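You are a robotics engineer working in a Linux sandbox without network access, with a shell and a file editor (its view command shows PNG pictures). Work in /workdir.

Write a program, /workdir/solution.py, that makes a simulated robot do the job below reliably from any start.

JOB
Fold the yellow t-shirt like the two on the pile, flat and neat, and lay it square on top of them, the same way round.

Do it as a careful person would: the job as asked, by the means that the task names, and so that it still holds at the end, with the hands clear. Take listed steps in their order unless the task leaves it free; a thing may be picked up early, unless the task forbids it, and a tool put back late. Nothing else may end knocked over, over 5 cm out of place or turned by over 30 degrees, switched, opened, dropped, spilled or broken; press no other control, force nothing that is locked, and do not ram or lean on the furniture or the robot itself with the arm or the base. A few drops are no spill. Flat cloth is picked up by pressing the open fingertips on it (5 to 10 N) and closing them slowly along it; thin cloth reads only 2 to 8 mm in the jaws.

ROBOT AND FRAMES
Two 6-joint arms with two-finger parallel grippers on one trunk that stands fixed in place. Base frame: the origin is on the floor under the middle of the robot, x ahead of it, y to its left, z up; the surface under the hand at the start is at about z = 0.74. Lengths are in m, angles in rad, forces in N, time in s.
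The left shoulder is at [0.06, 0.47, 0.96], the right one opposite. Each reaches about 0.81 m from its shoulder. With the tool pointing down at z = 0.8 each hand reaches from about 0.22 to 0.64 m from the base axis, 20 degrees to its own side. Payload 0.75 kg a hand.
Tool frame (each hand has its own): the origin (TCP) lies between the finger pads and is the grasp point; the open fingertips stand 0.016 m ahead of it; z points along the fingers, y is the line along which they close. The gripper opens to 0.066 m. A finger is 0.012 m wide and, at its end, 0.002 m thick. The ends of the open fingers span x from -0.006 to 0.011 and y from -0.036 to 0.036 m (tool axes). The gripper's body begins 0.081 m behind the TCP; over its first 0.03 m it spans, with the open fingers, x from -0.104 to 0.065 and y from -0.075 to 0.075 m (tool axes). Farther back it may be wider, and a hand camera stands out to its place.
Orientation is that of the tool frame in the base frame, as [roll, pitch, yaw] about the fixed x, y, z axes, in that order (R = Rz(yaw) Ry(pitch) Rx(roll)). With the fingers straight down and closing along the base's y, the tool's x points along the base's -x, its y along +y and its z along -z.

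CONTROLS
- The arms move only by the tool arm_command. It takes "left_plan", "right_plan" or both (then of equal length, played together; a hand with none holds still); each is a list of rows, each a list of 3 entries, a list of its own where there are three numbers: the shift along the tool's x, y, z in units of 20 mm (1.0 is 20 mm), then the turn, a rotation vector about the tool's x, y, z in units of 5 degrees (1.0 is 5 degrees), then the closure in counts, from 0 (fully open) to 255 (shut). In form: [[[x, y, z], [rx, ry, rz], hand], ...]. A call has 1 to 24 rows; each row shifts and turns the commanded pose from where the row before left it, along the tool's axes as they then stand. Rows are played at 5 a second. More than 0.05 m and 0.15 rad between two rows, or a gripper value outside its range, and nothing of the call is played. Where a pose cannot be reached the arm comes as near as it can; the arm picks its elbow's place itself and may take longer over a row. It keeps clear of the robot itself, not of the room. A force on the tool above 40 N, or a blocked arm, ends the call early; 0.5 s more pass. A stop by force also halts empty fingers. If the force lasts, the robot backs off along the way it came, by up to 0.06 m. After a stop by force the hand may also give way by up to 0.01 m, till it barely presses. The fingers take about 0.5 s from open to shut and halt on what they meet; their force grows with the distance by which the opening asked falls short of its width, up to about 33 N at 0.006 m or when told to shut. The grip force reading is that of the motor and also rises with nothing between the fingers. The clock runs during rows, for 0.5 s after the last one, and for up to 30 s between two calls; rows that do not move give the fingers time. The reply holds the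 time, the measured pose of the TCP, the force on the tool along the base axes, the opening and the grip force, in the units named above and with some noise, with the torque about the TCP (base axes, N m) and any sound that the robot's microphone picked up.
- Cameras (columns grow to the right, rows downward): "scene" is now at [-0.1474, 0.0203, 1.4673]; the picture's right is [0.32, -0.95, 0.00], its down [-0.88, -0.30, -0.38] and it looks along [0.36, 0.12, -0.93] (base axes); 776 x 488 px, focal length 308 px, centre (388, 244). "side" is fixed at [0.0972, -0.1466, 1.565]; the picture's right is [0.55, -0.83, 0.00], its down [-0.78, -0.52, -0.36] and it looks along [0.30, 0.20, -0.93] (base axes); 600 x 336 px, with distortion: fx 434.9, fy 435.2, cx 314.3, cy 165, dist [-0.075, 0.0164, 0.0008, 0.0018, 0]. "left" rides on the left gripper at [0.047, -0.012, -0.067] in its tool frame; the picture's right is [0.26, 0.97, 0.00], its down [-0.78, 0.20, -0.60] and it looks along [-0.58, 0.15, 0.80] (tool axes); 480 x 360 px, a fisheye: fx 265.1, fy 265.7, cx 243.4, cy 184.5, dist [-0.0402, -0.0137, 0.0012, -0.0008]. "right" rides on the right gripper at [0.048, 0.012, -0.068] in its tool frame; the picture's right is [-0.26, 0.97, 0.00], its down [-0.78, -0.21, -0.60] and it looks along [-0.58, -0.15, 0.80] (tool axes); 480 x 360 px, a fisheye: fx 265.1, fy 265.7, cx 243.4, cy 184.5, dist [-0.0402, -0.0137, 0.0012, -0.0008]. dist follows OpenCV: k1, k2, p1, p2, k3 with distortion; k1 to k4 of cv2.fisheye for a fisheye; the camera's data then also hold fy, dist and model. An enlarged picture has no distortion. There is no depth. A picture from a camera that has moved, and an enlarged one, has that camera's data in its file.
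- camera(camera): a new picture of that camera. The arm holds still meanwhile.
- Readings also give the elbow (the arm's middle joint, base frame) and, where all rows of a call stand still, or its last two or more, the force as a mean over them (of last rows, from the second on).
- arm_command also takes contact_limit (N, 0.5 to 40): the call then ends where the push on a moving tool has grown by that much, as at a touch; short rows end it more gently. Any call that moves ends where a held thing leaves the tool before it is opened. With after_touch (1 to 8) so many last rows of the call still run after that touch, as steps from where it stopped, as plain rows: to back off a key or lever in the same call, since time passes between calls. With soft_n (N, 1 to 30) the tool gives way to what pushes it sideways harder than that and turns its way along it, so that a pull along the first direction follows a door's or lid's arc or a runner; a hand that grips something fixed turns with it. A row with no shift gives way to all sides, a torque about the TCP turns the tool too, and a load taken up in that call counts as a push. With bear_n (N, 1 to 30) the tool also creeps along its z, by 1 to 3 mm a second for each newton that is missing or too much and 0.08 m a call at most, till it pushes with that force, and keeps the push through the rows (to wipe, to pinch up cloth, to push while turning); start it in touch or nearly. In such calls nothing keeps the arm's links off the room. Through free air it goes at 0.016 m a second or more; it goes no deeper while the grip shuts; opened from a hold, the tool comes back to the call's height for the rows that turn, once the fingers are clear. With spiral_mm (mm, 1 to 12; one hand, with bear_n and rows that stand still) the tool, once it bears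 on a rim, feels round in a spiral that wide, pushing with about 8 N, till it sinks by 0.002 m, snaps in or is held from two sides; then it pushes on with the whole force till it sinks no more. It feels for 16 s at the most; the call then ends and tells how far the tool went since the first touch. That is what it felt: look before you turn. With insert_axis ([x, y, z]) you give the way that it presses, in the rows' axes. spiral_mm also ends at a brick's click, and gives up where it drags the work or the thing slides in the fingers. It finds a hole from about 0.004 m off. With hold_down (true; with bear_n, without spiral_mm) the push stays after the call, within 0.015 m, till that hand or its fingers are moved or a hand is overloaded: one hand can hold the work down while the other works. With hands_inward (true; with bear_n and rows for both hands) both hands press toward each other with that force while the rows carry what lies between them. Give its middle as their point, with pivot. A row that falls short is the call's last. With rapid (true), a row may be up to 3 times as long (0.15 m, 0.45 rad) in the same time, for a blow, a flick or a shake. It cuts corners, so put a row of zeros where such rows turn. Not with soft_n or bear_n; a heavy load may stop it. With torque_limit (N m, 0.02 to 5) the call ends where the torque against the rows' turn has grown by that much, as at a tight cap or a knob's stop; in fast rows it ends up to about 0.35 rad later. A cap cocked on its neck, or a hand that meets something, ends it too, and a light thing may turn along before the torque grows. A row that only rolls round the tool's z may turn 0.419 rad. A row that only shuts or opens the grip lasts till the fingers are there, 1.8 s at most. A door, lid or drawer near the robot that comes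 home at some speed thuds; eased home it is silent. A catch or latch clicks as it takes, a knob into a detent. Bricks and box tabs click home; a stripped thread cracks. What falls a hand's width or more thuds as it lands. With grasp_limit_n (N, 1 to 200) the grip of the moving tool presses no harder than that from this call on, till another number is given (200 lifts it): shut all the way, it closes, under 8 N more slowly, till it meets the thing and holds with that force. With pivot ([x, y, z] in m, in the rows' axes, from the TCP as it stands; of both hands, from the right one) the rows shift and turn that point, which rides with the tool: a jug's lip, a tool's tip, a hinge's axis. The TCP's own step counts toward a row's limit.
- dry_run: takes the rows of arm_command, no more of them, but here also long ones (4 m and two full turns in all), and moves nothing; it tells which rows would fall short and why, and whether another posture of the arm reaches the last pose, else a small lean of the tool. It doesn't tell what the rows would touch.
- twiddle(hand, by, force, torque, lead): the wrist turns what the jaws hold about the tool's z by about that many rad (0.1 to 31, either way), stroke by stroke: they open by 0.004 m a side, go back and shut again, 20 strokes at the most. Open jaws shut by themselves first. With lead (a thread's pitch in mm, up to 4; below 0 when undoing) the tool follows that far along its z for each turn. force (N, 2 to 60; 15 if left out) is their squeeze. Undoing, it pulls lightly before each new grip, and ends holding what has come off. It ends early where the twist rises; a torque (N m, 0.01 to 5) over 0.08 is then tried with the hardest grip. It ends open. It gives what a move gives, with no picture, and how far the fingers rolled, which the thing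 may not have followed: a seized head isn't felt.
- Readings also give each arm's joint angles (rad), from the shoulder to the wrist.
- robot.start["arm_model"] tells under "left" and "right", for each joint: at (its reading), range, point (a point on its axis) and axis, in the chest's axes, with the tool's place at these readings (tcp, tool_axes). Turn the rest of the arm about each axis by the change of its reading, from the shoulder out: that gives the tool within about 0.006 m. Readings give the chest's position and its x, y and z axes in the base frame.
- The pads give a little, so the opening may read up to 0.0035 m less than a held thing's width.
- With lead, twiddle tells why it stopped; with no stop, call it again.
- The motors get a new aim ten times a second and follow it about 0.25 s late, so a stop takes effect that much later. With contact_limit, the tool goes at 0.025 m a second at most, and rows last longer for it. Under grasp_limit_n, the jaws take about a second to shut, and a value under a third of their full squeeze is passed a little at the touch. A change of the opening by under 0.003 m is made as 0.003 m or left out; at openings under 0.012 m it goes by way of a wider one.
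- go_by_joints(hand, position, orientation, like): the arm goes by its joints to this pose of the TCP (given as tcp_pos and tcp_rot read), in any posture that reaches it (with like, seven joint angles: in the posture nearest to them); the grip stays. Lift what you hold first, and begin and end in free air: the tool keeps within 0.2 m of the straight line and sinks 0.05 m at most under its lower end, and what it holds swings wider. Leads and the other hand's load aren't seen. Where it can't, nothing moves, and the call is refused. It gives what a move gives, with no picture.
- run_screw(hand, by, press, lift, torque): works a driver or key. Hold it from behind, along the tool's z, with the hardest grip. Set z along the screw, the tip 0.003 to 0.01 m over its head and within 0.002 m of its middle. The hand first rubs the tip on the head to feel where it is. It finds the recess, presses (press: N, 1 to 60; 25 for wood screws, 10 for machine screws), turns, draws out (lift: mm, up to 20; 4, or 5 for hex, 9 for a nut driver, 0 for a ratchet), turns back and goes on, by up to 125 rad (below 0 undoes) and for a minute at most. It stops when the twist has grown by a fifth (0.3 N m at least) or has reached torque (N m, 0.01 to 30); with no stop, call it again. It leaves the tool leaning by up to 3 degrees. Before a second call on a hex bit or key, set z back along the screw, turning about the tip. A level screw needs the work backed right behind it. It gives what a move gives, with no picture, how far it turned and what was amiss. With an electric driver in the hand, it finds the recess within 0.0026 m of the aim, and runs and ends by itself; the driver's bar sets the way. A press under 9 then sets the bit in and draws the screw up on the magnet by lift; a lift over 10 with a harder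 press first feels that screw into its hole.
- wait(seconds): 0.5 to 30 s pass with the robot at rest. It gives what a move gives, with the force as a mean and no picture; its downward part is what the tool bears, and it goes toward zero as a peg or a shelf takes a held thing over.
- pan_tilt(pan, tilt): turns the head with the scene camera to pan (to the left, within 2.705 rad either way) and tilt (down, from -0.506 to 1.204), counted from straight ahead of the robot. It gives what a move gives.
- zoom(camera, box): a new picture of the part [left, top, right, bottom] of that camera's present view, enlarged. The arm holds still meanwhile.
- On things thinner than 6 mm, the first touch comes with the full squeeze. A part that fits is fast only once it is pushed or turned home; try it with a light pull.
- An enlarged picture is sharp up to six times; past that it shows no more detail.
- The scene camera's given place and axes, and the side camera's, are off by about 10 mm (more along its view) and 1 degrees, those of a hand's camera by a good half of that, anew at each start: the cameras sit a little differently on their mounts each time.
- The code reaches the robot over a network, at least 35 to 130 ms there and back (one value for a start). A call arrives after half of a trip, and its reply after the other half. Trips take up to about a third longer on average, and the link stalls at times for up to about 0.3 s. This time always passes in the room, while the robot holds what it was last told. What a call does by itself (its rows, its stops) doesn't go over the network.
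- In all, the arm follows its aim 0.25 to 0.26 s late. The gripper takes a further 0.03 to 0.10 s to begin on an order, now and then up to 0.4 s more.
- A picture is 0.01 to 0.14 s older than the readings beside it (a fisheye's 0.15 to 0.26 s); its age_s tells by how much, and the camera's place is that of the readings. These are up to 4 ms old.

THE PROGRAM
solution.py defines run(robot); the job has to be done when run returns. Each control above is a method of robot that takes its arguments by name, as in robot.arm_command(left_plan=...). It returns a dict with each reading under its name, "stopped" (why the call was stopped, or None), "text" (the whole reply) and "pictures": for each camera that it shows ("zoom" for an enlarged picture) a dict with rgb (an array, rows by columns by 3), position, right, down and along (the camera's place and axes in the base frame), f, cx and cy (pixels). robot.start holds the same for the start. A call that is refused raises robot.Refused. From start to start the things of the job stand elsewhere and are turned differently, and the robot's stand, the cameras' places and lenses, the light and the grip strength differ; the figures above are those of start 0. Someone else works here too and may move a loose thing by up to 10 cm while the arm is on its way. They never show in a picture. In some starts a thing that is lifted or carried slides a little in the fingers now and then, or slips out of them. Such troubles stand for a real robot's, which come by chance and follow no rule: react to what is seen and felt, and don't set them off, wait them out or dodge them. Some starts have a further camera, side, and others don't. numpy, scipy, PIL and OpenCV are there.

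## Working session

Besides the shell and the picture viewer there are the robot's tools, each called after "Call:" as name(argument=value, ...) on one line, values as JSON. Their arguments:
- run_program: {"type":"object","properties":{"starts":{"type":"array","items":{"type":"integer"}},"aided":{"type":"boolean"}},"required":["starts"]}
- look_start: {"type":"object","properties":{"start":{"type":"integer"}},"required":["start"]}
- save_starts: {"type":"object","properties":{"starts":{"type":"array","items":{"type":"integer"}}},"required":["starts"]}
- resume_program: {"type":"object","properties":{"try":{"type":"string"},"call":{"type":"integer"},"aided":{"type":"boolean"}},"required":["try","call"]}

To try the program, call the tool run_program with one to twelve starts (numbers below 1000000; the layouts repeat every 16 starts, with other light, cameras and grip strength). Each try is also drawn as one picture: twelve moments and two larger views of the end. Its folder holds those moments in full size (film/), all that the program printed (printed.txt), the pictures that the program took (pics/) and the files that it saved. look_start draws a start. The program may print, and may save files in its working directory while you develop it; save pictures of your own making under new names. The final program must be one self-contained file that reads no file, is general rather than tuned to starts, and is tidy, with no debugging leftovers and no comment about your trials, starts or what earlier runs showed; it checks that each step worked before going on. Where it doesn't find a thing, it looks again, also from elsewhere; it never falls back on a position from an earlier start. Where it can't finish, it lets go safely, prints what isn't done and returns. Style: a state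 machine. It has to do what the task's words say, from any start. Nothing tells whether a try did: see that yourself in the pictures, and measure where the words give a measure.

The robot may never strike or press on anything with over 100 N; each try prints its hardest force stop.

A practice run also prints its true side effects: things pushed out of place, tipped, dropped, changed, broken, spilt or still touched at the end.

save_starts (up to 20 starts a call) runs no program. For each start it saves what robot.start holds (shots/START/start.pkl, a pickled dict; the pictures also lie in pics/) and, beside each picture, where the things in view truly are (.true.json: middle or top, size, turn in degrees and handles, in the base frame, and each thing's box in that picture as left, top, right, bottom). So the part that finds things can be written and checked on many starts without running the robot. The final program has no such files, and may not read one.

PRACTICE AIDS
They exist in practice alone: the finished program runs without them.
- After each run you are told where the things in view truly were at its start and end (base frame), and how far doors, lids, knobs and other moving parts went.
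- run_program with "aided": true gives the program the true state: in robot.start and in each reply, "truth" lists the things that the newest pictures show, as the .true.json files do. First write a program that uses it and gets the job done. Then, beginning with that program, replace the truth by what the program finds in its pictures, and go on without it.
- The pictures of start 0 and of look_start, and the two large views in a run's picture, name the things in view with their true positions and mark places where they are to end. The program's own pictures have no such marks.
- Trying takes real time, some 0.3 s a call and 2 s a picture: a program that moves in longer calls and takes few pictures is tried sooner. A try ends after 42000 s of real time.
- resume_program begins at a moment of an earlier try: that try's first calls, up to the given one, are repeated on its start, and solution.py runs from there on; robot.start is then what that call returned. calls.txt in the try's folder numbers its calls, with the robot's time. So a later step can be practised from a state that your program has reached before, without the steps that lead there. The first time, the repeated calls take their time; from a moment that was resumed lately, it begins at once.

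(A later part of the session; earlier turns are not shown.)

```bash
cd /workdir; cat dev/src/a_base.py; cat dev/x_run.py; cat dev/src/z_debug.py
```

```text
"""Spread a crumpled t-shirt, fold it like the shirts on the pile and lay it on top of them.

The shirt is opened by hanging it from two far ends, then hung by its shoulders and laid face
down. Both sleeves are folded in, which takes the sides along, and the collar end is folded over
the hem end. One hand then carries the packet by its fold to the pile. Each step starts from a
new picture, and each result is measured before the next step begins.
"""
import itertools
from collections import namedtuple

import cv2
import numpy as np
from scipy import ndimage
from scipy.optimize import least_squares
from scipy.spatial import cKDTree
from scipy.spatial.transform import Rotation

HANDS = ("left", "right")
UP = np.array([0.0, 0.0, 1.0])
TABLE_Z = 0.74
HEAD_TILT = 0.85
PILE_HEIGHT, PACKET_HEIGHT = 0.04, 0.02

# The robot.
SHOULDER = {"left": np.array([0.06, 0.47, 0.96]), "right": np.array([0.06, -0.47, 0.96])}
UPPER_ARM, FOREARM = 0.3058, 0.300
LOWEST_UPPER_ARM = np.radians(9.7)
FINGERTIP = np.array([0.002, 0.0, 0.016])       # from the TCP, tool axes
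WRIST = np.array([-0.002, 0.0, -0.2157])        # from the fingertip, tool axes
FULL_OPENING = 0.066
DECK_X, DECK_Z = 0.175, 0.84                    # front edge and top of the robot's own deck
STEEPEST_PITCH = 0.8
# Outer points of a hand, from the fingertip in tool axes.
HAND_HULL = np.array([[x, y * side, z] for side in (-1, 1) for x, y, z in (
    (0.018, 0.030, -0.040), (-0.018, 0.030, -0.040), (0.030, 0.045, -0.070), (-0.030, 0.045, -0.070),
    (0.035, 0.075, -0.097), (-0.035, 0.075, -0.097), (0.063, 0.020, -0.076), (0.040, 0.075, -0.130),
    (-0.080, 0.025, -0.100), (-0.125, 0.025, -0.105), (-0.125, 0.025, -0.150), (-0.045, 0.040, -0.216),
    (0.045, 0.040, -0.216))])


class StepFailed(Exception):
    """A step did not work; the state machine lets go and looks again."""


# ---------------------------------------------------------------- geometry

def unit(v):
    v = np.asarray(v, float)
    return v / np.linalg.norm(v)


def heading(angle):
    return np.array([np.cos(angle), np.sin(angle)])


def angle_of(v):
    return np.arctan2(v[1], v[0])


def left_of(v):
    return np.array([-v[1], v[0]])


def wrap(angle, period=2 * np.pi):
    return (angle + period / 2) % period - period / 2


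def at(xy, height):
    """The point that lies so high over a place on the table."""
    return np.array([xy[0], xy[1], TABLE_Z + height])


def depth_in(polygon, points):
    """How far points lie inside a convex polygon (below zero: outside)."""
    edges = np.roll(polygon, -1, axis=0) - polygon
    normals = np.stack([-edges[:, 1], edges[:, 0]], 1) / np.linalg.norm(edges, axis=1)[:, None]
    if (polygon.mean(0) - polygon[0]) @ normals[0] < 0:
        normals = -normals
    return (np.asarray(points)[..., :2] @ normals.T - (polygon * normals).sum(1)).min(-1)


class Frame:
    """Axes on the table: v runs from a garment's collar toward its hem, u across it."""

    def __init__(self, origin, along):
        self.origin = np.asarray(origin, float)
        self.v = unit(along)
        self.u = left_of(self.v)

    def world(self, uv):
        return self.origin + np.asarray(uv, float) @ np.array([self.u, self.v])

    def local(self, xy):
        return (np.asarray(xy)[..., :2] - self.origin) @ np.array([self.u, self.v]).T


# ---------------------------------------------------------------- reach

def tool_rotation(yaw, pitch=0.0):
    """Fingers down, closing across the heading yaw, and pitched to point along that heading."""
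    return Rotation.from_euler("ZY", [yaw, np.pi - pitch])


def azimuth(hand, point):
    return angle_of(np.asarray(point)[:2] - SHOULDER[hand][:2])


def wrist_range(height):
    """How far from the shoulder's axis the wrist gets at a height over the shoulder."""
    straight = np.sqrt(np.maximum((UPPER_ARM + FOREARM - 0.005) ** 2 - height ** 2, 0))
    drop = np.maximum(UPPER_ARM * np.sin(LOWEST_UPPER_ARM) - height, 0)
    bent = UPPER_ARM * np.cos(LOWEST_UPPER_ARM) + np.sqrt(np.maximum(FOREARM ** 2 - drop ** 2, 0))
    return np.minimum(straight, bent)


def reach_margin(hand, tip, rot):
    wrist = tip + rot.apply(WRIST) - SHOULDER[hand]
    return wrist_range(wrist[..., 2]) - np.hypot(wrist[..., 0], wrist[..., 1])


def longest_tilt(height):
    """The tool's tilt that reaches farthest with the hand still clear of the table."""
    return np.interp(height, [0.0, 0.02, 0.06, 0.15, 0.45], [STEEPEST_PITCH, 0.9, 1.05, 1.15, 1.5])


def best_margin(hand, xy, height):
    """The reach to spare at places over the table when the tool tilts as far as it may."""
    tilt = longest_tilt(height)
    wrist_height = TABLE_Z + height - WRIST[2] * np.cos(tilt) - SHOULDER[hand][2]
    limit = wrist_range(wrist_height) - WRIST[2] * np.sin(tilt)
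    return limit - np.linalg.norm(np.asarray(xy) - SHOULDER[hand][:2], axis=-1)


def leaned(hand, tip, rot):
    """The orientation nearest to rot in which the hand reaches tip."""
    if reach_margin(hand, tip, rot) >= 0:
        return rot
    tilt = longest_tilt(tip[2] - TABLE_Z)
    goal = np.r_[heading(azimuth(hand, tip)) * np.sin(tilt), -np.cos(tilt)]
    fingers = rot.apply(UP)
    turn = unit(np.cross(fingers, goal) + 1e-9) * np.arccos(np.clip(fingers @ goal, -1, 1))
    options = Rotation.from_rotvec(np.linspace(0, 1, 41)[:, None] * turn) * rot
    reached = np.flatnonzero(reach_margin(hand, tip, options) >= 0)
    if not len(reached):
        raise StepFailed(f"the {hand} hand cannot reach {np.round(tip, 3)}")
    return options[int(reached[0])]


def hand_points(tip, rot):
    return tip + rot.apply(HAND_HULL)


def hands_gap(first, second):
    """The free distance between two hands, each given as (tip, rot), along the line between them."""
    a, b = hand_points(*first), hand_points(*second)
    line = unit((b.mean(0) - a.mean(0)) * [1, 1, 0])
    return (b @ line).min() - (a @ line).max()


# ---------------------------------------------------------------- arms

Waypoint = namedtuple("Waypoint", "tip rot opening", defaults=(None, None, None))


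class Arms:
    """Moves both hands through fingertip waypoints and keeps track of what they were told."""

    def __init__(self, robot):
        self.robot = robot
        self.reading = robot.start
        self.offset = {hand: np.zeros(3) for hand in HANDS}
        self.aim = {hand: self.measured(hand) for hand in HANDS}

    def shift_readings(self, offsets):
        """Takes into account that the fingertips truly lie beside where they are read."""
        for hand, offset in offsets.items():
            self.offset[hand] = self.offset[hand] + np.r_[offset, 0.0]
            self.aim[hand] = self.aim[hand]._replace(tip=self.aim[hand].tip + np.r_[offset, 0.0])

    def measured(self, hand):
        rot = Rotation.from_euler("xyz", self.reading[f"{hand}_tcp_rot"])
        tip = np.array(self.reading[f"{hand}_tcp_pos"]) + rot.apply(FINGERTIP) + self.offset[hand]
        return Waypoint(tip, rot, self.reading[f"{hand}_opening"])

    def lag(self, hand):
        return self.measured(hand).tip - self.aim[hand].tip

    def move(self, routes, speed=0.24):
        """Routes maps hands to equally many waypoints; what a waypoint leaves out is kept."""
        last = {hand: self.aim[hand] for hand in routes}
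        steps = []
        for targets in zip(*routes.values()):
            goal = {hand: Waypoint(*(old if new is None else new for old, new in zip(last[hand], target)))
                    for hand, target in zip(routes, targets)}
            steps += self._between(last, goal, speed * 0.2)
            last = goal
        last = {hand: self.aim[hand] for hand in routes}
        rows = []
        for step in steps:
            goal = {hand: w._replace(rot=leaned(hand, w.tip - self.offset[hand], w.rot)) for hand, w in step.items()}
            rows += self._between(last, goal, 0.0485)
            last = goal
        for first in range(0, len(rows), 24):
            self._play(rows[first:first + 24])

    @staticmethod
    def _between(start, goal, longest):
        turns = {hand: (start[hand].rot.inv() * goal[hand].rot).as_rotvec() for hand in goal}
        count = 1
        for hand, turn in turns.items():
            way = np.linalg.norm(goal[hand].tip - start[hand].tip)
            angle = np.linalg.norm(turn)
            count = max(count, (way + 0.016 * angle) / 0.0495, way / longest - 1e-6, angle / 0.147)
        count = int(np.ceil(count))
        return [{hand: Waypoint(start[hand].tip + (goal[hand].tip - start[hand].tip) * share,
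                                start[hand].rot * Rotation.from_rotvec(turn * share), goal[hand].opening)
                 for hand, turn in turns.items()} for share in np.arange(1, count + 1) / count]

    def _play(self, rows):
        plans = {}
        for hand in rows[0]:
            plan, old = [], self.aim[hand]
            for new in (row[hand] for row in rows):
                shift = new.tip - new.rot.apply(FINGERTIP) - old.tip + old.rot.apply(FINGERTIP)
                closure = np.clip(255 * (1 - new.opening / FULL_OPENING), 0, 255)
                plan.append([(old.rot.inv().apply(shift) / 0.02).tolist(),
                             ((old.rot.inv() * new.rot).as_rotvec() / np.radians(5)).tolist(), int(closure)])
                old = new
            plans[f"{hand}_plan"] = plan
        self.reading = self.robot.arm_command(**plans)
        self.aim.update(rows[-1])
        log_move(self, rows)  #D
        astray = any(np.linalg.norm(self.lag(hand)) > 0.04 for hand in rows[0])
        if self.reading["stopped"] or "short by" in self.reading["text"] or astray:
            log("   TEXT", [l for l in self.reading["text"].splitlines() if not l.startswith(("left_", "right_", "chest", "head"))])  #D
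            for hand in rows[0]:
                self.aim[hand] = self.measured(hand)._replace(opening=self.aim[hand].opening)
            raise StepFailed(self.reading["stopped"] or "a hand fell short of its way")
HALF_FOLD='hem1'; HALF_RISE=.1; PACKET_TIP=.2
VARIANTS={20:dict(HALF_FOLD='hem1',SLEEVE_PULL=0.),5:dict(HALF_FOLD='hem2',SLEEVE_PULL=.015),11:dict(HALF_FOLD='top2',SLEEVE_PULL=.03),
 3:dict(HALF_FOLD='hem2',SLEEVE_PULL=.0,SLEEVE_AXIS=1.1),13:dict(HALF_FOLD='top2',SLEEVE_PULL=.015,SLEEVE_AXIS=1.1),9:dict(HALF_FOLD='hem1',SLEEVE_PULL=.03,SLEEVE_AXIS=1.1)}
def run(robot):
    globals().update(VARIANTS.get(start_no(),{}))
    try: Folder(Counted(robot)).run()
    except Exception:
        import traceback; log(traceback.format_exc())
import time as _time, os as _os, pickle as _pickle
np.set_printoptions(precision=3, suppress=True, linewidth=200)
_t0 = _time.time(); _logf = open('log.txt', 'a'); _shots = []
def log(*a): print(*a, file=_logf, flush=True)
def log_move(arms, rows):
    r = arms.reading
    log(f"  . t={r['time_s']} real={_time.time()-_t0:.0f} n={len(rows)}", *[f"{h[0]}:{arms.measured(h).tip} lag{np.round(arms.lag(h)*1000).astype(int)} F{np.round(r[h+'_ft_force']).astype(int)} o={r[h+'_opening']*1000:.1f}" for h in rows[0]])
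def log_truth(reply, tag=''):
    t = [x for x in reply.get('truth') or [] if 'own_corners' in x]
    if t: log('   truth', tag, t[0]['own_corners'], t[0]['neck'], 'open', t[0]['lies_open'], 'top', t[0]['top_z'])
def keep(rgb, tag='', S=390):
    im = np.ascontiguousarray(rgb[:, :, ::-1]); cv2.imwrite(f'v{len(_shots):02d}_{tag.split(" ")[0]}.jpg', im); k = min(S/im.shape[1], S/im.shape[0])
    im = cv2.resize(im, None, fx=k, fy=k, interpolation=cv2.INTER_AREA)[:S, :S]
    o = np.zeros((S, S, 3), np.uint8); o[:im.shape[0], :im.shape[1]] = im
    cv2.putText(o, f"{len(_shots)} {tag}", (3, 14), 0, .48, (255, 0, 0), 2); _shots.append(o)
    t = _shots + [o*0]*(-len(_shots) % 4)
    cv2.imwrite('mont0.jpg', np.vstack([np.hstack(t[i:i+4]) for i in range(0, len(t), 4)]))
def dump(name, obj): _pickle.dump(obj, open(name + '.pkl', 'wb'))
def start_no():
    import re; return int(re.search(r'start(\d+)', _os.getcwd()).group(1))
class Counted:
    def __init__(s, r, n=0): s.r = r; s.start = r.start; s.n = n; s.last = r.start; s.Refused = getattr(r, 'Refused', Exception)
    def __getattr__(s, k):
        def f(**kw):
            out = getattr(s.r, k)(**kw); s.n += 1; s.last = out; return out
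        return f
def show(m, tag=None):
    P = m.shirt.plan; im = P.rgb.copy()
    if m.pile: cv2.polylines(im, [np.round(P.pixel(m.pile.corners())).astype(np.int32)], True, (255, 0, 0), 1)
    keep(im, tag or m.state_name); log_truth(m.robot.last, 'look')
def checkpoint(m, state):
    m.state_name = state.__name__; n = getattr(m.robot, 'n', 0)
    log(f"STATE {state.__name__} call={n} t={m.arms.reading['time_s']} real={_time.time()-_t0:.0f}")
    def plain(x):
        if isinstance(x, Waypoint): return ('Waypoint', tuple(x))
        if isinstance(x, (Frame, Box, Shirt, Plan, View, Arms)): return (type(x).__name__, {k: plain(v) for k, v in vars(x).items() if k not in ('robot', 'xy')})
        if isinstance(x, dict): return {k: plain(v) for k, v in x.items()}
        return x
    dump(f'ck{n:03d}', {k: plain(v) for k, v in vars(m).items() if k != 'robot'})
def restore(m, path):
    def rich(x):
        if isinstance(x, tuple) and len(x) == 2 and isinstance(x[0], str):
            if x[0] == 'Waypoint': return Waypoint(*x[1])
            o = object.__new__(globals()[x[0]]); vars(o).update(rich(x[1]))
            if x[0] == 'Plan':
                st = (o.count - np.arange(2*o.count))*o.cell; o.xy = np.stack(np.meshgrid(o.centre[0]+st, o.centre[1]+st, indexing='ij'), -1)
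            return o
        if isinstance(x, dict): return {k: rich(v) for k, v in x.items()}
        return x
    vars(m).update(rich(_pickle.load(open(path, 'rb')))); m.arms.robot = m.robot
    return getattr(m, m.state_name)
```

```bash
cd /workdir; cat dev/src/b_camera.py dev/src/c_scene.py
```

```text
# ---------------------------------------------------------------- camera

class View:
    """A picture with its camera, whose place and axes carry the correction found for them."""

    def __init__(self, picture, correction=np.zeros(6)):
        self.picture = picture
        self.rgb = picture["rgb"]
        self.position = np.asarray(picture["position"]) + correction[:3]
        axes = np.array([picture["right"], picture["down"], picture["along"]], float)
        self.axes = Rotation.from_rotvec(correction[3:]).apply(axes)
        self.focal = picture["f"]
        self.centre = np.array([picture["cx"], picture["cy"]])

    def pixel(self, points):
        seen = (np.asarray(points) - self.position) @ self.axes.T
        return self.centre + self.focal * seen[..., :2] / seen[..., 2:]

    def pixels_per_metre(self, point):
        return self.focal / ((point - self.position) @ self.axes[2])

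    def ray(self, pixels):
        return self.axes[2] + (np.asarray(pixels) - self.centre) / self.focal @ self.axes[:2]

    def place(self, pixels, height):
        """Where pixels lie on the level that is so high over the table."""
        ray = self.ray(pixels)
        return self.position[:2] + ray[..., :2] * (TABLE_Z + height - self.position[2]) / ray[..., 2:]

    def sample(self, points):
        """The colours at a grid of points; black where the picture does not reach."""
        pixels = self.pixel(points).astype(np.float32)
        return cv2.remap(self.rgb, pixels[..., 0], pixels[..., 1], cv2.INTER_LINEAR)


class Plan:
    """A picture redrawn as seen from straight above, on one level over the table."""

    def __init__(self, view, centre, half, cell, height=0.005):
        self.view, self.centre, self.cell = view, np.asarray(centre, float), cell
        self.count = int(half / cell)
        steps = (self.count - np.arange(2 * self.count)) * cell
        self.xy = np.stack(np.meshgrid(centre[0] + steps, centre[1] + steps, indexing="ij"), -1)
        self.rgb = view.sample(np.dstack([self.xy, np.full(self.xy.shape[:2], TABLE_Z + height)]))

    def world(self, pixels):
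        return self.centre + (self.count - np.asarray(pixels)[..., ::-1]) * self.cell

    def pixel(self, xy):
        return (self.count - (np.asarray(xy)[..., :2] - self.centre) / self.cell)[..., ::-1]

    def read(self, image, xy):
        column, row = np.moveaxis(self.pixel(xy), -1, 0)
        return ndimage.map_coordinates(image, [row, column], order=1, mode="nearest")

    def fill(self, polygon):
        mask = np.zeros(self.xy.shape[:2], np.uint8)
        return cv2.fillPoly(mask, [np.round(self.pixel(polygon)).astype(np.int32)], 1) > 0


def find_fingertip(view, hand):
    """The pixel of the shut fingers' point, a dark wedge near where the hand is read; or None."""
    cell, reach, radius = 0.0005, 160, 50
    expected = view.pixel(hand.tip)
    ahead = unit(expected - view.pixel(hand.tip - 0.03 * hand.rot.apply(UP)))
    axes = np.array([ahead, left_of(ahead)]) * cell * view.pixels_per_metre(hand.tip)
    grid = np.stack(np.meshgrid(*[np.arange(-reach, reach + 1)] * 2), -1)
    pixels = (expected + grid @ axes).astype(np.float32)
    patch = cv2.remap(view.rgb, pixels[..., 0], pixels[..., 1], cv2.INTER_LINEAR, borderMode=cv2.BORDER_REPLICATE)
    high, low = patch.max(2).astype(float), patch.min(2)
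    dark = ((high < 0.55 * np.median(high[:, reach:])) & (high - low < 0.3 * high + 10)).astype(np.uint8)
    dark = cv2.morphologyEx(dark, cv2.MORPH_OPEN, np.ones((3, 3), np.uint8))
    dark = cv2.morphologyEx(dark, cv2.MORPH_CLOSE, np.ones((21, 21), np.uint8)).astype(np.float32)
    x, y = np.meshgrid(*[np.arange(-radius, radius + 1)] * 2)
    distance, bearing = np.hypot(x, y), np.degrees(np.abs(np.arctan2(y, x)))
    inside, around = (distance <= radius) & (bearing > 160), (distance <= radius) & (bearing < 135)
    weights = (inside / inside.sum() - 3 * around / around.sum()) / (0.5 + distance / radius)
    fit = cv2.filter2D(dark, -1, (weights / weights[inside].sum()).astype(np.float32))[radius:-radius, radius:-radius]
    if fit.max() < 0.75:
        return None
    best = grid[radius:-radius, radius:-radius].reshape(-1, 2)[fit.argmax()]
    point = grid[(np.linalg.norm(grid - best, axis=-1) < radius) & (dark > 0)]
    return expected + (point[point[:, 0] >= point[:, 0].max() - 3].mean(0) - [1, 0]) @ axes


def solve_camera(sightings):
    """The camera's correction and each hand's own offset, from (hand, tip, picture, pixel)."""
    def misfit(x):
        errors = []
        for hand, tip, picture, pixel in sightings:
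            view = View(picture, x[:6])
            offset = x[6:8] if hand == "left" else x[8:]
            errors += list((view.pixel(tip + np.r_[offset, 0]) - pixel) / view.pixels_per_metre(tip) / 0.002)
        return np.r_[errors, x[:3] / 0.012, x[3:6] / 0.02, x[6:] / 0.004]

    fit = least_squares(misfit, np.zeros(10), x_scale=0.01)
    return fit.x[:6], {"left": fit.x[6:8], "right": fit.x[8:]}, np.abs(fit.fun[:-10]).max(initial=0) * 0.002
# ---------------------------------------------------------------- what lies on the table

def colour_logs(rgb, blur=0.8):
    return np.log(cv2.GaussianBlur(rgb.astype(np.float32), (0, 0), blur) + 8).transpose(2, 0, 1)


def disc(radius):
    return cv2.getStructuringElement(cv2.MORPH_ELLIPSE, (2 * int(radius) + 1,) * 2)


def largest_contour(mask):
    contours = cv2.findContours(mask.astype(np.uint8), cv2.RETR_EXTERNAL, cv2.CHAIN_APPROX_NONE)[0]
    return max(contours, key=cv2.contourArea)[:, 0] if contours else np.zeros((0, 2), np.int32)


def area_of(outline):
    return cv2.contourArea(outline.astype(np.float32)) if len(outline) > 2 else 0.0


def find_table(plan):
    """The table top as a convex polygon: the largest bright region without an edge in it."""
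    _, green, blue = colour_logs(plan.rgb)
    shade = green + blue
    smooth = np.hypot(cv2.Sobel(shade, -1, 1, 0), cv2.Sobel(shade, -1, 0, 1)) < 0.7
    smooth &= (blue_mask(plan) == 0) & (green > np.percentile(green, 85) - 0.7)
    smooth = cv2.morphologyEx(smooth.astype(np.uint8), cv2.MORPH_OPEN, disc(3))
    labels, count = ndimage.label(smooth & (plan.xy[..., 0] > DECK_X))
    if not count:
        return None
    light = ndimage.sum(np.exp(2 * green), labels, np.arange(1, count + 1))
    top = (labels == light.argmax() + 1) & (green > np.median(green[labels == light.argmax() + 1]) - 0.45)
    top = cv2.dilate(cv2.morphologyEx(top.astype(np.uint8), cv2.MORPH_OPEN, disc(3)), disc(2))
    hull = cv2.approxPolyDP(cv2.convexHull(largest_contour(top)), 1.0, True)[:, 0]
    table = plan.world(hull)
    return table if area_of(table) > 0.2 else None


def yellow_mask(plan):
    """What is yellower than the table around it, which itself turns yellowish in strong light."""
    red, green, blue = colour_logs(plan.rgb)
    yellow = 2 * green - red - blue
    small = cv2.resize(yellow, None, fx=plan.cell / 0.008, fy=plan.cell / 0.008, interpolation=cv2.INTER_AREA)
    bare = (small < 0.33) & (small > -0.02)
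    for _ in range(3):
        weight = cv2.GaussianBlur(bare.astype(np.float32), (0, 0), 5)
        level = cv2.GaussianBlur(small * bare, (0, 0), 5) / (weight + 1e-3)
        bare &= small < level + 0.1
    excess = yellow - cv2.resize(level, yellow.shape[::-1])
    margin = np.where(plan.rgb[..., 1] > 248, 0.17, 0.27)
    return cv2.morphologyEx((excess > margin).astype(np.uint8), cv2.MORPH_OPEN, disc(1))


def blue_mask(plan):
    red, _, blue = colour_logs(plan.rgb)
    return cv2.morphologyEx((blue - red > 0.12).astype(np.uint8), cv2.MORPH_OPEN, disc(1))


def resampled(outline, step=0.003):
    """A closed outline with evenly spaced points, running counter-clockwise."""
    if cv2.contourArea(outline.astype(np.float32), oriented=True) < 0:
        outline = outline[::-1]
    closed = ndimage.gaussian_filter1d(outline, 1.0, axis=0, mode="wrap")
    closed = np.vstack([closed, closed[:1]])
    run = np.r_[0, np.cumsum(np.linalg.norm(np.diff(closed, axis=0), axis=1))]
    marks = np.arange(0, run[-1], step)
    return np.stack([np.interp(marks, run, column) for column in closed.T], 1)


def outward_normals(outline, span=3):
    tangent = np.roll(outline, -span, axis=0) - np.roll(outline, span, axis=0)
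    return np.stack([tangent[:, 1], -tangent[:, 0]], 1) / (np.linalg.norm(tangent, axis=1)[:, None] + 1e-9)


def true_outline(plan, outline, thickness):
    """A thick thing's outline without what its rounded edge hides behind it in a slanted view."""
    normals = outward_normals(outline, 5)
    slant = ((outline - plan.view.position[:2]) * normals).sum(1) / (plan.view.position[2] - TABLE_Z)
    return outline - normals * (thickness / 2 * (np.hypot(1, slant) - 1))[:, None]


class Box:
    """The rectangle that a folded garment fills; its frame lies in the middle."""

    def __init__(self, outline, along):
        turns = angle_of(along) + np.radians(np.arange(-45, 45, 0.5))
        normals = outward_normals(outline, 6)
        bearings = np.arctan2(normals[:, 1], normals[:, 0])
        votes = np.exp(-(wrap(bearings - turns[:, None], np.pi / 2) / 0.15) ** 2).sum(1)
        frame = Frame(outline.mean(0), heading(turns[votes.argmax()]))
        low, high = np.percentile(frame.local(outline), [6, 94], axis=0)
        self.frame = Frame(frame.world((low + high) / 2), frame.v)
        self.size = high - low
        self.outline = outline

    def corners(self, margin=0.0):
        return self.frame.world(np.array([[-1, -1], [1, -1], [1, 1], [-1, 1]]) * (self.size / 2 + margin))


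def find_pile(view, centre, half, cell):
    """The top shirt of the pile; its collar is at the end where the shoulders cut the corners."""
    plan = Plan(view, centre, half, cell, PILE_HEIGHT - PACKET_HEIGHT / 2)
    outline = plan.world(largest_contour(blue_mask(plan)))
    if not 0.022 < area_of(outline) < 0.055:
        return None
    outline = true_outline(plan, resampled(outline), PACKET_HEIGHT)
    box = Box(outline, [1, 0])
    gaps = cKDTree(outline).query(box.corners())[0]
    corners = box.frame.local(box.corners())
    end = (gaps + np.roll(gaps, -1)).argmax()
    return Box(outline, box.frame.origin - box.frame.world((corners[end] + corners[(end + 1) % 4]) / 2))
```

```bash
cd /workdir; cat dev/src/d_shirt.py dev/src/e_plan.py; cat dev/build.py dev/stack.py dev/off.py; ls runs | tail -20
```

```text
# ---------------------------------------------------------------- the shirt

# Its pattern, in a Frame whose origin lies between the collar's tips.
HALF_WIDTH, LENGTH, ARMPIT = 0.145, 0.385, 0.165
COLLAR_TIP = 0.046
SHOULDER_END = np.array([0.115, 0.045])
SLEEVE_END = np.array([0.2, 0.13])
CREASE = 0.083
SIDES = (1, -1)

Match = namedtuple("Match", "frame score")


def hem_pattern(open_sides):
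    """Points on the hem and on the sides that are not folded in, with their outward normals."""
    low, high = (side * (HALF_WIDTH if side in open_sides else CREASE) for side in (-1, 1))
    rows = [(u, LENGTH, 0, 1) for u in np.arange(low + 0.003, high, 0.006)]
    rise = 0.24 / len(open_sides) if len(open_sides) > 1 else 0.18
    rows += [(side * HALF_WIDTH, LENGTH - v, side, 0) for side in open_sides for v in np.arange(0.003, rise, 0.006)]
    return np.array(rows)[:, :2], np.array(rows)[:, 2:]


class Shirt:
    """The yellow shirt as one picture shows it."""

    def __init__(self, plan):
        self.plan = plan
        outline = plan.world(largest_contour(yellow_mask(plan)))
        self.area = area_of(outline)
        if self.area < 0.005:
            raise StepFailed("the yellow shirt is not in view")
        self.mask = plan.fill(outline)
        self.outline = resampled(outline)
        self.centre = plan.xy[self.mask].mean(0)
        self.distance = plan.cell * (ndimage.distance_transform_edt(~self.mask)
                                     - ndimage.distance_transform_edt(self.mask))
        self.shows_print = blue_mask(plan)[self.distance < -0.004].sum() * plan.cell ** 2 > 1e-4

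    def _fit(self, pattern, poses, slack):
        """For each pose of a pattern, the share of its points that lie on an edge facing their way."""
        v = np.stack([np.cos(poses[:, 2]), np.sin(poses[:, 2])], -1)[:, None]
        u = v[..., ::-1] * [-1, 1]
        points = poses[:, None, :2] + pattern[0][:, :1] * u + (pattern[0][:, 1:] - LENGTH) * v
        normals = pattern[1][:, :1] * u + pattern[1][:, 1:] * v
        outer, inner = (self.plan.read(self.distance, points + normals * step) for step in (0.003, -0.003))
        misfit = np.hypot((outer + inner) / 2, 2 * np.minimum(outer - inner - 0.003, 0))
        return np.exp(-(misfit / slack) ** 2).mean(1)

    def hem(self, open_sides=SIDES, along=None):
        """The shirt's frame as its hem gives it, and how well that fits; along is its rough direction."""
        pattern = hem_pattern(open_sides)
        normals = outward_normals(self.outline, 12)
        angles = (np.arctan2(normals[:, 1], normals[:, 0])[:, None] + np.radians([-8, -4, 0, 4, 8])).ravel()
        poses = np.column_stack([np.repeat(self.outline, 5, axis=0), angles])
        if along is not None:
            poses = poses[np.abs(wrap(angles - angle_of(along))) < 0.6]
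        pose = poses[self._fit(pattern, poses, 0.012).argmax()]
        steps = np.stack(np.meshgrid(*[np.arange(-2, 3)] * 3), -1).reshape(-1, 3)
        for size in (0.003, 0.0015, 0.0007):
            poses = pose + steps * [size, size, 8 * size]
            shares = self._fit(pattern, poses, 0.008)
            pose = poses[shares.argmax()]
        return Match(Frame(pose[:2] - LENGTH * heading(pose[2]), heading(pose[2])), shares.max())

    def side_edge(self, frame, side, low, high):
        """How far out the outline lies on one side, at stations along the shirt."""
        u, v = frame.local(self.outline).T
        return np.array([np.max(side * u[np.abs(v - station) < 0.005], initial=-1.0)
                         for station in np.arange(low, high + 1e-6, 0.01)])

    def end_edge(self, frame, end, u):
        """Where the outline crosses the line u, at the collar's end (-1) or the hem's (1)."""
        across, v = frame.local(self.outline).T
        return end * np.max(end * v[np.abs(across - u) < 0.003], initial=-1.0)

    def collar(self, frame):
        """The middle between the collar's tips in a frame, and how clearly the two stand out."""
        top = np.array([-self.end_edge(frame, -1, u) for u in np.arange(-50, 51) * 0.002])
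        middles = np.arange(38, 63)
        tips = top[middles - 23] + top[middles + 23]
        drops = [np.minimum(top[middles + 23 * side] - top[middles + step * side], 0.012)
                 for side in SIDES for step in (13, 31)]
        relief = np.mean(drops, 0) * (tips > -1)
        best = relief.argmax()
        return np.array([(middles[best] - 50) * 0.002, -tips[best] / 2]), relief[best]

    def far_ends(self):
        """The two points of a heap that lie farthest apart, each with the way in which it sticks out.

        On the side away from the camera the outline is that of raised cloth, which truly lies nearer.
        """
        camera = self.plan.view.position
        slant = (self.outline - camera[:2]) / (camera[2] - TABLE_Z)
        facing = (outward_normals(self.outline, 8) * slant).sum(1) / np.linalg.norm(slant, axis=1)
        points = self.outline - slant * (0.028 * np.maximum(facing, 0) ** 1.5)[:, None]
        gaps = np.linalg.norm(points[:, None] - points, axis=-1)
        cloth = self.plan.xy[self.mask]
        ends = []
        for index in np.unravel_index(gaps.argmax(), gaps.shape):
            near = cloth[np.linalg.norm(cloth - self.outline[index], axis=1) < 0.04]
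            ends.append((points[index], unit(self.outline[index] - near.mean(0))))
        return ends

    def has_moved(self, plan):
        """Whether a newer picture, with the hands in it, shows yellow cloth where there was none."""
        seen = plan.xy[yellow_mask(plan) > 0]
        return (self.plan.read(self.distance, seen) > 0.008).sum() * plan.cell ** 2 > 0.0006
# ---------------------------------------------------------------- planning

# The fingers come down width apart along across, with their middle lead beyond the point meet on
# which they shut. The hand may turn by slack from that; roll lowers the finger on the across side.
Grip = namedtuple("Grip", "meet across width lead slack roll")
Posture = namedtuple("Posture", "cost place rot")


def edge_grip(edge, out, depth=0.018, width=0.032, slack=0.9, roll=0.0):
    """One finger stays on the cloth while the other sweeps the edge up against it."""
    return Grip(edge - out * depth, out, width, width / 2, slack, roll)


def end_grip(end, out):
    """The fingers come down on both sides of something that sticks out."""
    return Grip(end - out * 0.016, left_of(out), 0.044, 0.0, 0.9, 0.0)


def postures_for(hand, grip, pile, level):
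    """The postures in which a hand can make a grip, best first."""
    turn, flip, pitch = (a.ravel() for a in np.meshgrid(
        np.linspace(-grip.slack, grip.slack, 9), [-1, 1], np.arange(0.1, STEEPEST_PITCH + 0.01, 0.1)))
    across = angle_of(grip.across) + turn
    yaw = across + flip * np.pi / 2
    rot = Rotation.from_euler("ZYX", np.column_stack([yaw, np.pi - pitch, -flip * grip.roll]))
    place = grip.meet + grip.lead * heading(across).T
    tip = np.column_stack([place, np.full(len(place), TABLE_Z + level)])
    margin = np.minimum(reach_margin(hand, tip, rot), reach_margin(hand, at(grip.meet, level), rot))
    fingers = [[0, side * grip.width / 2, z] for side in SIDES for z in (0, -0.02)]
    hull = tip[:, None] + np.vstack([HAND_HULL, fingers]) @ rot.as_matrix().transpose(0, 2, 1)
    in_pile = np.minimum(depth_in(pile.corners(0.012), hull), TABLE_Z + PILE_HEIGHT + 0.008 - hull[..., 2])
    in_deck = np.minimum(DECK_X + 0.01 - hull[..., 0], DECK_Z + 0.01 - hull[..., 2]).max(1)
    away = np.abs(wrap(yaw - azimuth(hand, grip.meet)))
    cost = (turn / grip.slack) ** 2 + 2 * (pitch - 0.3) ** 2 + 0.3 * away + 40 * np.maximum(0.02 - margin, 0)
    if level < PILE_HEIGHT:
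        cost += 150 * np.maximum(in_pile.max(1), 0)
    usable = np.flatnonzero((margin > 0.002) & (in_deck < 0) & (away < 1.6))
    return [Posture(cost[i], place[i], rot[int(i)]) for i in usable[np.argsort(cost[usable])]]


def cost_of(postures):
    return sum(posture.cost for posture in postures)


def choose_postures(grips, pile, level=0.0):
    """The best postures for grips by one hand or by both; none where they cannot be made."""
    options = [postures_for(hand, grip, pile, level) for hand, grip in grips.items()]
    for choice in sorted(itertools.product(*options), key=cost_of):
        if len(choice) == 1 or hands_gap(*[(at(p.place, level), p.rot) for p in choice]) > 0.012:
            return dict(zip(grips, choice))
    return {}


class Spots:
    """All the ways in which a frame could lie on the table, to be rated together."""

    def __init__(self, table, pile, turns):
        self.table, self.pile = table, pile
        grid = np.meshgrid(np.arange(0.2, 0.75, 0.01), np.arange(-0.3, 0.4, 0.01), turns)
        x, y, self.turn = (a.ravel() for a in grid)
        self.origin = np.column_stack([x, y])
        self.v = np.column_stack([np.cos(self.turn), np.sin(self.turn)])
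        self.cost = 0.03 * np.abs(wrap(self.turn - np.mean(turns)))

    def world(self, u, v):
        return self.origin + u * self.v[:, ::-1] * [-1, 1] + v * self.v

    def want(self, margin, enough, weight=1.0):
        """A margin costs a little under enough, and much under zero."""
        self.cost += weight * (np.maximum(enough - margin, 0) + 10 * np.maximum(-margin, 0))

    def on_table(self, u, v, inside=0.0, weight=1.0):
        self.want(depth_in(self.table, self.world(u, v)) - inside, 0.02, weight)

    def off_pile(self, points):
        corners = self.pile.corners(0.015)
        self.want(-np.max([depth_in(corners, self.world(u, v)) for u, v in points], 0), 0.02, 2.0)

    def in_reach(self, hands, u, v, height, weight=1.0):
        self.want(np.max([best_margin(hand, self.world(u, v), height) for hand in hands], 0) - 0.005, 0.04, weight)

    def best(self):
        index = self.cost.argmin()
        return Frame(self.origin[index], self.v[index])


def folding_spot(table, pile):
    """Where the shirt is to lie face down, its collar toward the robot."""
    spots = Spots(table, pile, np.radians(np.arange(-50, 51, 5)))
    for side, hand in zip(SIDES, HANDS):
        spots.on_table(side * COLLAR_TIP, 0.0, 0.005)
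        spots.on_table(side * HALF_WIDTH, LENGTH, 0.015)
        spots.on_table(side * (SLEEVE_END[0] + 0.02), SLEEVE_END[1], 0.005)
        spots.off_pile([(side * (SLEEVE_END[0] + 0.015), SLEEVE_END[1])]
                       + [(side * u, v) for u in (0.05, HALF_WIDTH) for v in np.linspace(0.05, LENGTH, 7)])
        spots.want(spots.world(side * SHOULDER_END[0], SHOULDER_END[1])[:, 0] - DECK_X - 0.095, 0.01)
        spots.in_reach([hand], side * SHOULDER_END[0], SHOULDER_END[1], 0.015)
        spots.in_reach([hand], side * SHOULDER_END[0], LENGTH + 0.03, LENGTH - 0.04)
        spots.in_reach(HANDS, side * SLEEVE_END[0], SLEEVE_END[1], 0.0)
        spots.in_reach([hand], side * 0.06, LENGTH - 0.02, 0.0, 0.2)
    spots.in_reach(["right"], 0.0, LENGTH / 2, 0.0)
    return spots.best()


def opening_spot(table, pile, span):
    """Where two hands, span apart, are to end when they lay the shirt away from the robot."""
    spots = Spots(table, pile, np.radians(np.arange(-50, 51, 5)))
    for side, hand in zip(SIDES, HANDS):
        spots.on_table(side * span / 2, 0.0, 0.01)
        spots.on_table(side * HALF_WIDTH, -0.24, 0.0, 0.3)
        spots.off_pile([(side * (span / 2 + 0.05), 0.0)]
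                       + [(side * u, v) for u in (0.05, HALF_WIDTH) for v in np.linspace(-0.26, 0.03, 6)])
        spots.want(spots.world(side * HALF_WIDTH, -0.29)[:, 0] - DECK_X - 0.02, 0.02)
        spots.in_reach([hand], side * span / 2, 0.0, 0.02)
        spots.in_reach([hand], side * span / 2, -0.31, 0.3)
        spots.in_reach([hand], side * SHOULDER_END[0], 0.045, 0.0)
    return spots.best()
"""build.py final | dev [extra.py]  -> solution.py ;  lib -> dev/sol.py"""
import sys,glob,re
mode=sys.argv[1]
parts=[open(f).read() for f in sorted(glob.glob('/workdir/dev/src/[a-y]*.py'))]
src='\n\n'.join(parts)
if mode=='final':
    src=''.join(l for l in src.splitlines(True) if not l.rstrip().endswith('#D'))
else:
    src+='\n\n'+open('/workdir/dev/src/z_debug.py').read()
    for f in sys.argv[2:]: src+='\n\n'+open(f).read()
compile(src,'solution.py','exec')
open('/workdir/dev/sol.py' if mode=='lib' else '/workdir/solution.py','w').write(src)
import sys,cv2,numpy as np,glob
ims=[cv2.imread(f) for a in sys.argv[1:] for f in sorted(glob.glob(a))]
w=max(i.shape[1] for i in ims)
cv2.imwrite('/workdir/tmp/a.jpg',np.vstack([np.pad(i,((0,0),(0,w-i.shape[1]),(0,0))) for i in ims]))
import sys,os; sys.path.insert(0,'/workdir/dev'); os.chdir('/workdir/tmp')
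from sol import *
import pickle,json,glob,re
def loadpic(f):
    j=json.load(open(f[:-4]+'.json'))
    j={k:(np.array(v) if isinstance(v,list) else v) for k,v in j.items()}; j['rgb']=cv2.imread(f)[:,:,::-1].copy(); return j
def zooms(run): return sorted(glob.glob(f'/workdir/runs/{run}/pics/*zoom.png'))
def draw(im,P,xy,c,closed=True): cv2.polylines(im,[np.round(P.pixel(xy)).astype(np.int32)],closed,c,1)
def dots(im,P,xy,c,r=2):
    for p in np.round(P.pixel(np.reshape(xy,(-1,2)))).astype(int): cv2.circle(im,tuple(int(v) for v in p),r,c,-1)
def sheet(T,n,f='a.jpg'):
    h=max(t.shape[0] for t in T); w=max(t.shape[1] for t in T); T=[np.pad(t,((0,h-t.shape[0]),(0,w-t.shape[1]),(0,0))) for t in T]; T+=[T[0]*0]*(-len(T)%n)
    cv2.imwrite('/workdir/tmp/'+f,np.vstack([np.hstack(T[i:i+n]) for i in range(0,len(T),n)]))
005_start14
005_start15
005_start2
005_start3
005_start5
005_start7
005_start8
006_start20
006_start36
006_start4
006_start52
006_start68
006_start84
009_start20
010_start11
010_start12
010_start14
010_start20
010_start5
010_start9
```

```bash
cd /workdir; python3 dev/build.py dev dev/x_run.py && wc -l solution.py
```

```text
1077 solution.py
```

Call:
run_program(starts=[20,5,11,3,13,9], aided=true)

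```text
start 20: the program ran to its end; ended at 172 s after 104 calls; force stops 0; side effects: none; picture: runs/011_start20/film.png
truly, at the start (base frame, m): yellow t-shirt middle [0.391, -0.001, 0.763], its own corners (two of the hem, then the upper outer ends) [[0.3, -0.007, 0.742], [0.36, -0.076, 0.755], [0.432, -0.097, 0.752], [0.372, 0.105, 0.741]], the middle of its top edge [0.491, -0.052, 0.755], 24% lying open; folded blue t-shirt middle [0.399, -0.245, 0.77], turned -92.0 degrees; folded red t-shirt middle [0.404, -0.24, 0.75], turned -95.0 degrees
truly, at the end (base frame, m): yellow t-shirt middle [0.496, 0.017, 0.752], its own corners (two of the hem, then the upper outer ends) [[0.445, -0.001, 0.745], [0.527, -0.157, 0.742], [0.347, -0.115, 0.748], [0.554, 0.24, 0.749]], the middle of its top edge [0.395, 0.116, 0.742], 57% lying open; folded blue t-shirt middle [0.393, -0.252, 0.77], turned -95.0 degrees; folded red t-shirt middle [0.403, -0.242, 0.75], turned -95.0 degrees

start 5: the program ran to its end; ended at 55 s after 42 calls; force stops 0; side effects: none; picture: runs/011_start5/film.png
truly, at the start (base frame, m): yellow t-shirt middle [0.442, 0.005, 0.763], its own corners (two of the hem, then the upper outer ends) [[0.364, -0.043, 0.742], [0.45, -0.075, 0.755], [0.523, -0.06, 0.751], [0.375, 0.089, 0.741]], the middle of its top edge [0.554, 0.009, 0.755], 24% lying open; folded blue t-shirt middle [0.397, -0.277, 0.77], turned -92.0 degrees; folded red t-shirt middle [0.403, -0.272, 0.75], turned -94.0 degrees
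truly, at the end (base frame, m): yellow t-shirt middle [0.472, -0.002, 0.748], its own corners (two of the hem, then the upper outer ends) [[0.3, 0.158, 0.742], [0.282, -0.135, 0.748], [0.524, -0.215, 0.746], [0.539, 0.191, 0.746]], the middle of its top edge [0.599, -0.011, 0.742], 79% lying open; folded red t-shirt middle [0.399, -0.278, 0.75], turned -97.0 degrees; folded blue t-shirt middle [0.394, -0.283, 0.77], turned -95.0 degrees

start 11: the program ran to its end; ended at 146 s after 108 calls; force stops 0; side effects: none; picture: runs/011_start11/film.png
truly, at the start (base frame, m): yellow t-shirt middle [0.419, 0.001, 0.763], its own corners (two of the hem, then the upper outer ends) [[0.33, 0.018, 0.742], [0.371, -0.064, 0.755], [0.435, -0.102, 0.752], [0.428, 0.108, 0.741]], the middle of its top edge [0.504, -0.073, 0.755], 24% lying open; folded blue t-shirt middle [0.34, -0.284, 0.77], turned -104.0 degrees; folded red t-shirt middle [0.344, -0.281, 0.75], turned -106.0 degrees
truly, at the end (base frame, m): yellow t-shirt middle [0.544, 0.004, 0.75], its own corners (two of the hem, then the upper outer ends) [[0.461, -0.038, 0.757], [0.567, -0.203, 0.748], [0.371, -0.084, 0.749], [0.565, 0.19, 0.783]], the middle of its top edge [0.469, 0.13, 0.742], 58% lying open; folded blue t-shirt middle [0.34, -0.284, 0.77], turned -104.0 degrees; folded red t-shirt middle [0.344, -0.281, 0.75], turned -106.0 degrees

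start 3: the program ran to its end; ended at 160 s after 104 calls; force stops 0; side effects: none; picture: runs/011_start3/film.png
truly, at the start (base frame, m): yellow t-shirt middle [0.335, 0.007, 0.763], its own corners (two of the hem, then the upper outer ends) [[0.244, 0.0, 0.742], [0.305, -0.068, 0.755], [0.377, -0.089, 0.752], [0.315, 0.112, 0.741]], the middle of its top edge [0.436, -0.042, 0.755], 24% lying open; folded blue t-shirt middle [0.345, -0.295, 0.77], turned -80.0 degrees; folded red t-shirt middle [0.35, -0.286, 0.75], turned -83.0 degrees
truly, at the end (base frame, m): yellow t-shirt middle [0.487, 0.002, 0.749], its own corners (two of the hem, then the upper outer ends) [[0.525, 0.18, 0.746], [0.43, 0.035, 0.741], [0.497, -0.239, 0.753], [0.35, 0.123, 0.741]], the middle of its top edge [0.405, -0.107, 0.742], 53% lying open; folded blue t-shirt middle [0.345, -0.295, 0.77], turned -80.0 degrees; folded red t-shirt middle [0.35, -0.286, 0.75], turned -83.0 degrees

start 13: the program ran to its end; ended at 117 s after 85 calls; force stops 1, the hardest at 46 N; side effects: child tee is still touched; picture: runs/011_start13/film.png
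truly, at the start (base frame, m): yellow t-shirt middle [0.327, 0.021, 0.763], its own corners (two of the hem, then the upper outer ends) [[0.236, 0.013, 0.742], [0.298, -0.055, 0.755], [0.37, -0.074, 0.752], [0.305, 0.126, 0.741]], the middle of its top edge [0.429, -0.027, 0.755], 24% lying open; folded blue t-shirt middle [0.348, -0.272, 0.77], turned -72.0 degrees; folded red t-shirt middle [0.351, -0.261, 0.75], turned -75.0 degrees
truly, at the end (base frame, m): yellow t-shirt middle [0.491, 0.022, 0.749], its own corners (two of the hem, then the upper outer ends) [[0.408, -0.01, 0.758], [0.543, -0.199, 0.755], [0.311, -0.077, 0.745], [0.522, 0.217, 0.76]], the middle of its top edge [0.405, 0.141, 0.743], 61% lying open; folded red t-shirt middle [0.351, -0.261, 0.75], turned -75.0 degrees; folded blue t-shirt middle [0.348, -0.272, 0.77], turned -72.0 degrees

start 9: the program ran to its end; ended at 55 s after 42 calls; force stops 0; side effects: none; picture: runs/011_start9/film.png
truly, at the start (base frame, m): yellow t-shirt middle [0.379, -0.071, 0.763], its own corners (two of the hem, then the upper outer ends) [[0.293, -0.102, 0.742], [0.37, -0.151, 0.755], [0.445, -0.151, 0.752], [0.331, 0.025, 0.741]], the middle of its top edge [0.489, -0.091, 0.755], 24% lying open; folded blue t-shirt middle [0.375, -0.293, 0.77], turned -79.0 degrees; folded red t-shirt middle [0.379, -0.283, 0.75], turned -81.0 degrees
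truly, at the end (base frame, m): yellow t-shirt middle [0.509, -0.015, 0.748], its own corners (two of the hem, then the upper outer ends) [[0.329, 0.145, 0.742], [0.317, -0.149, 0.746], [0.572, -0.23, 0.75], [0.584, 0.184, 0.741]], the middle of its top edge [0.573, -0.028, 0.742], 79% lying open; folded red t-shirt middle [0.379, -0.283, 0.75], turned -81.0 degrees; folded blue t-shirt middle [0.375, -0.293, 0.77], turned -79.0 degrees
```

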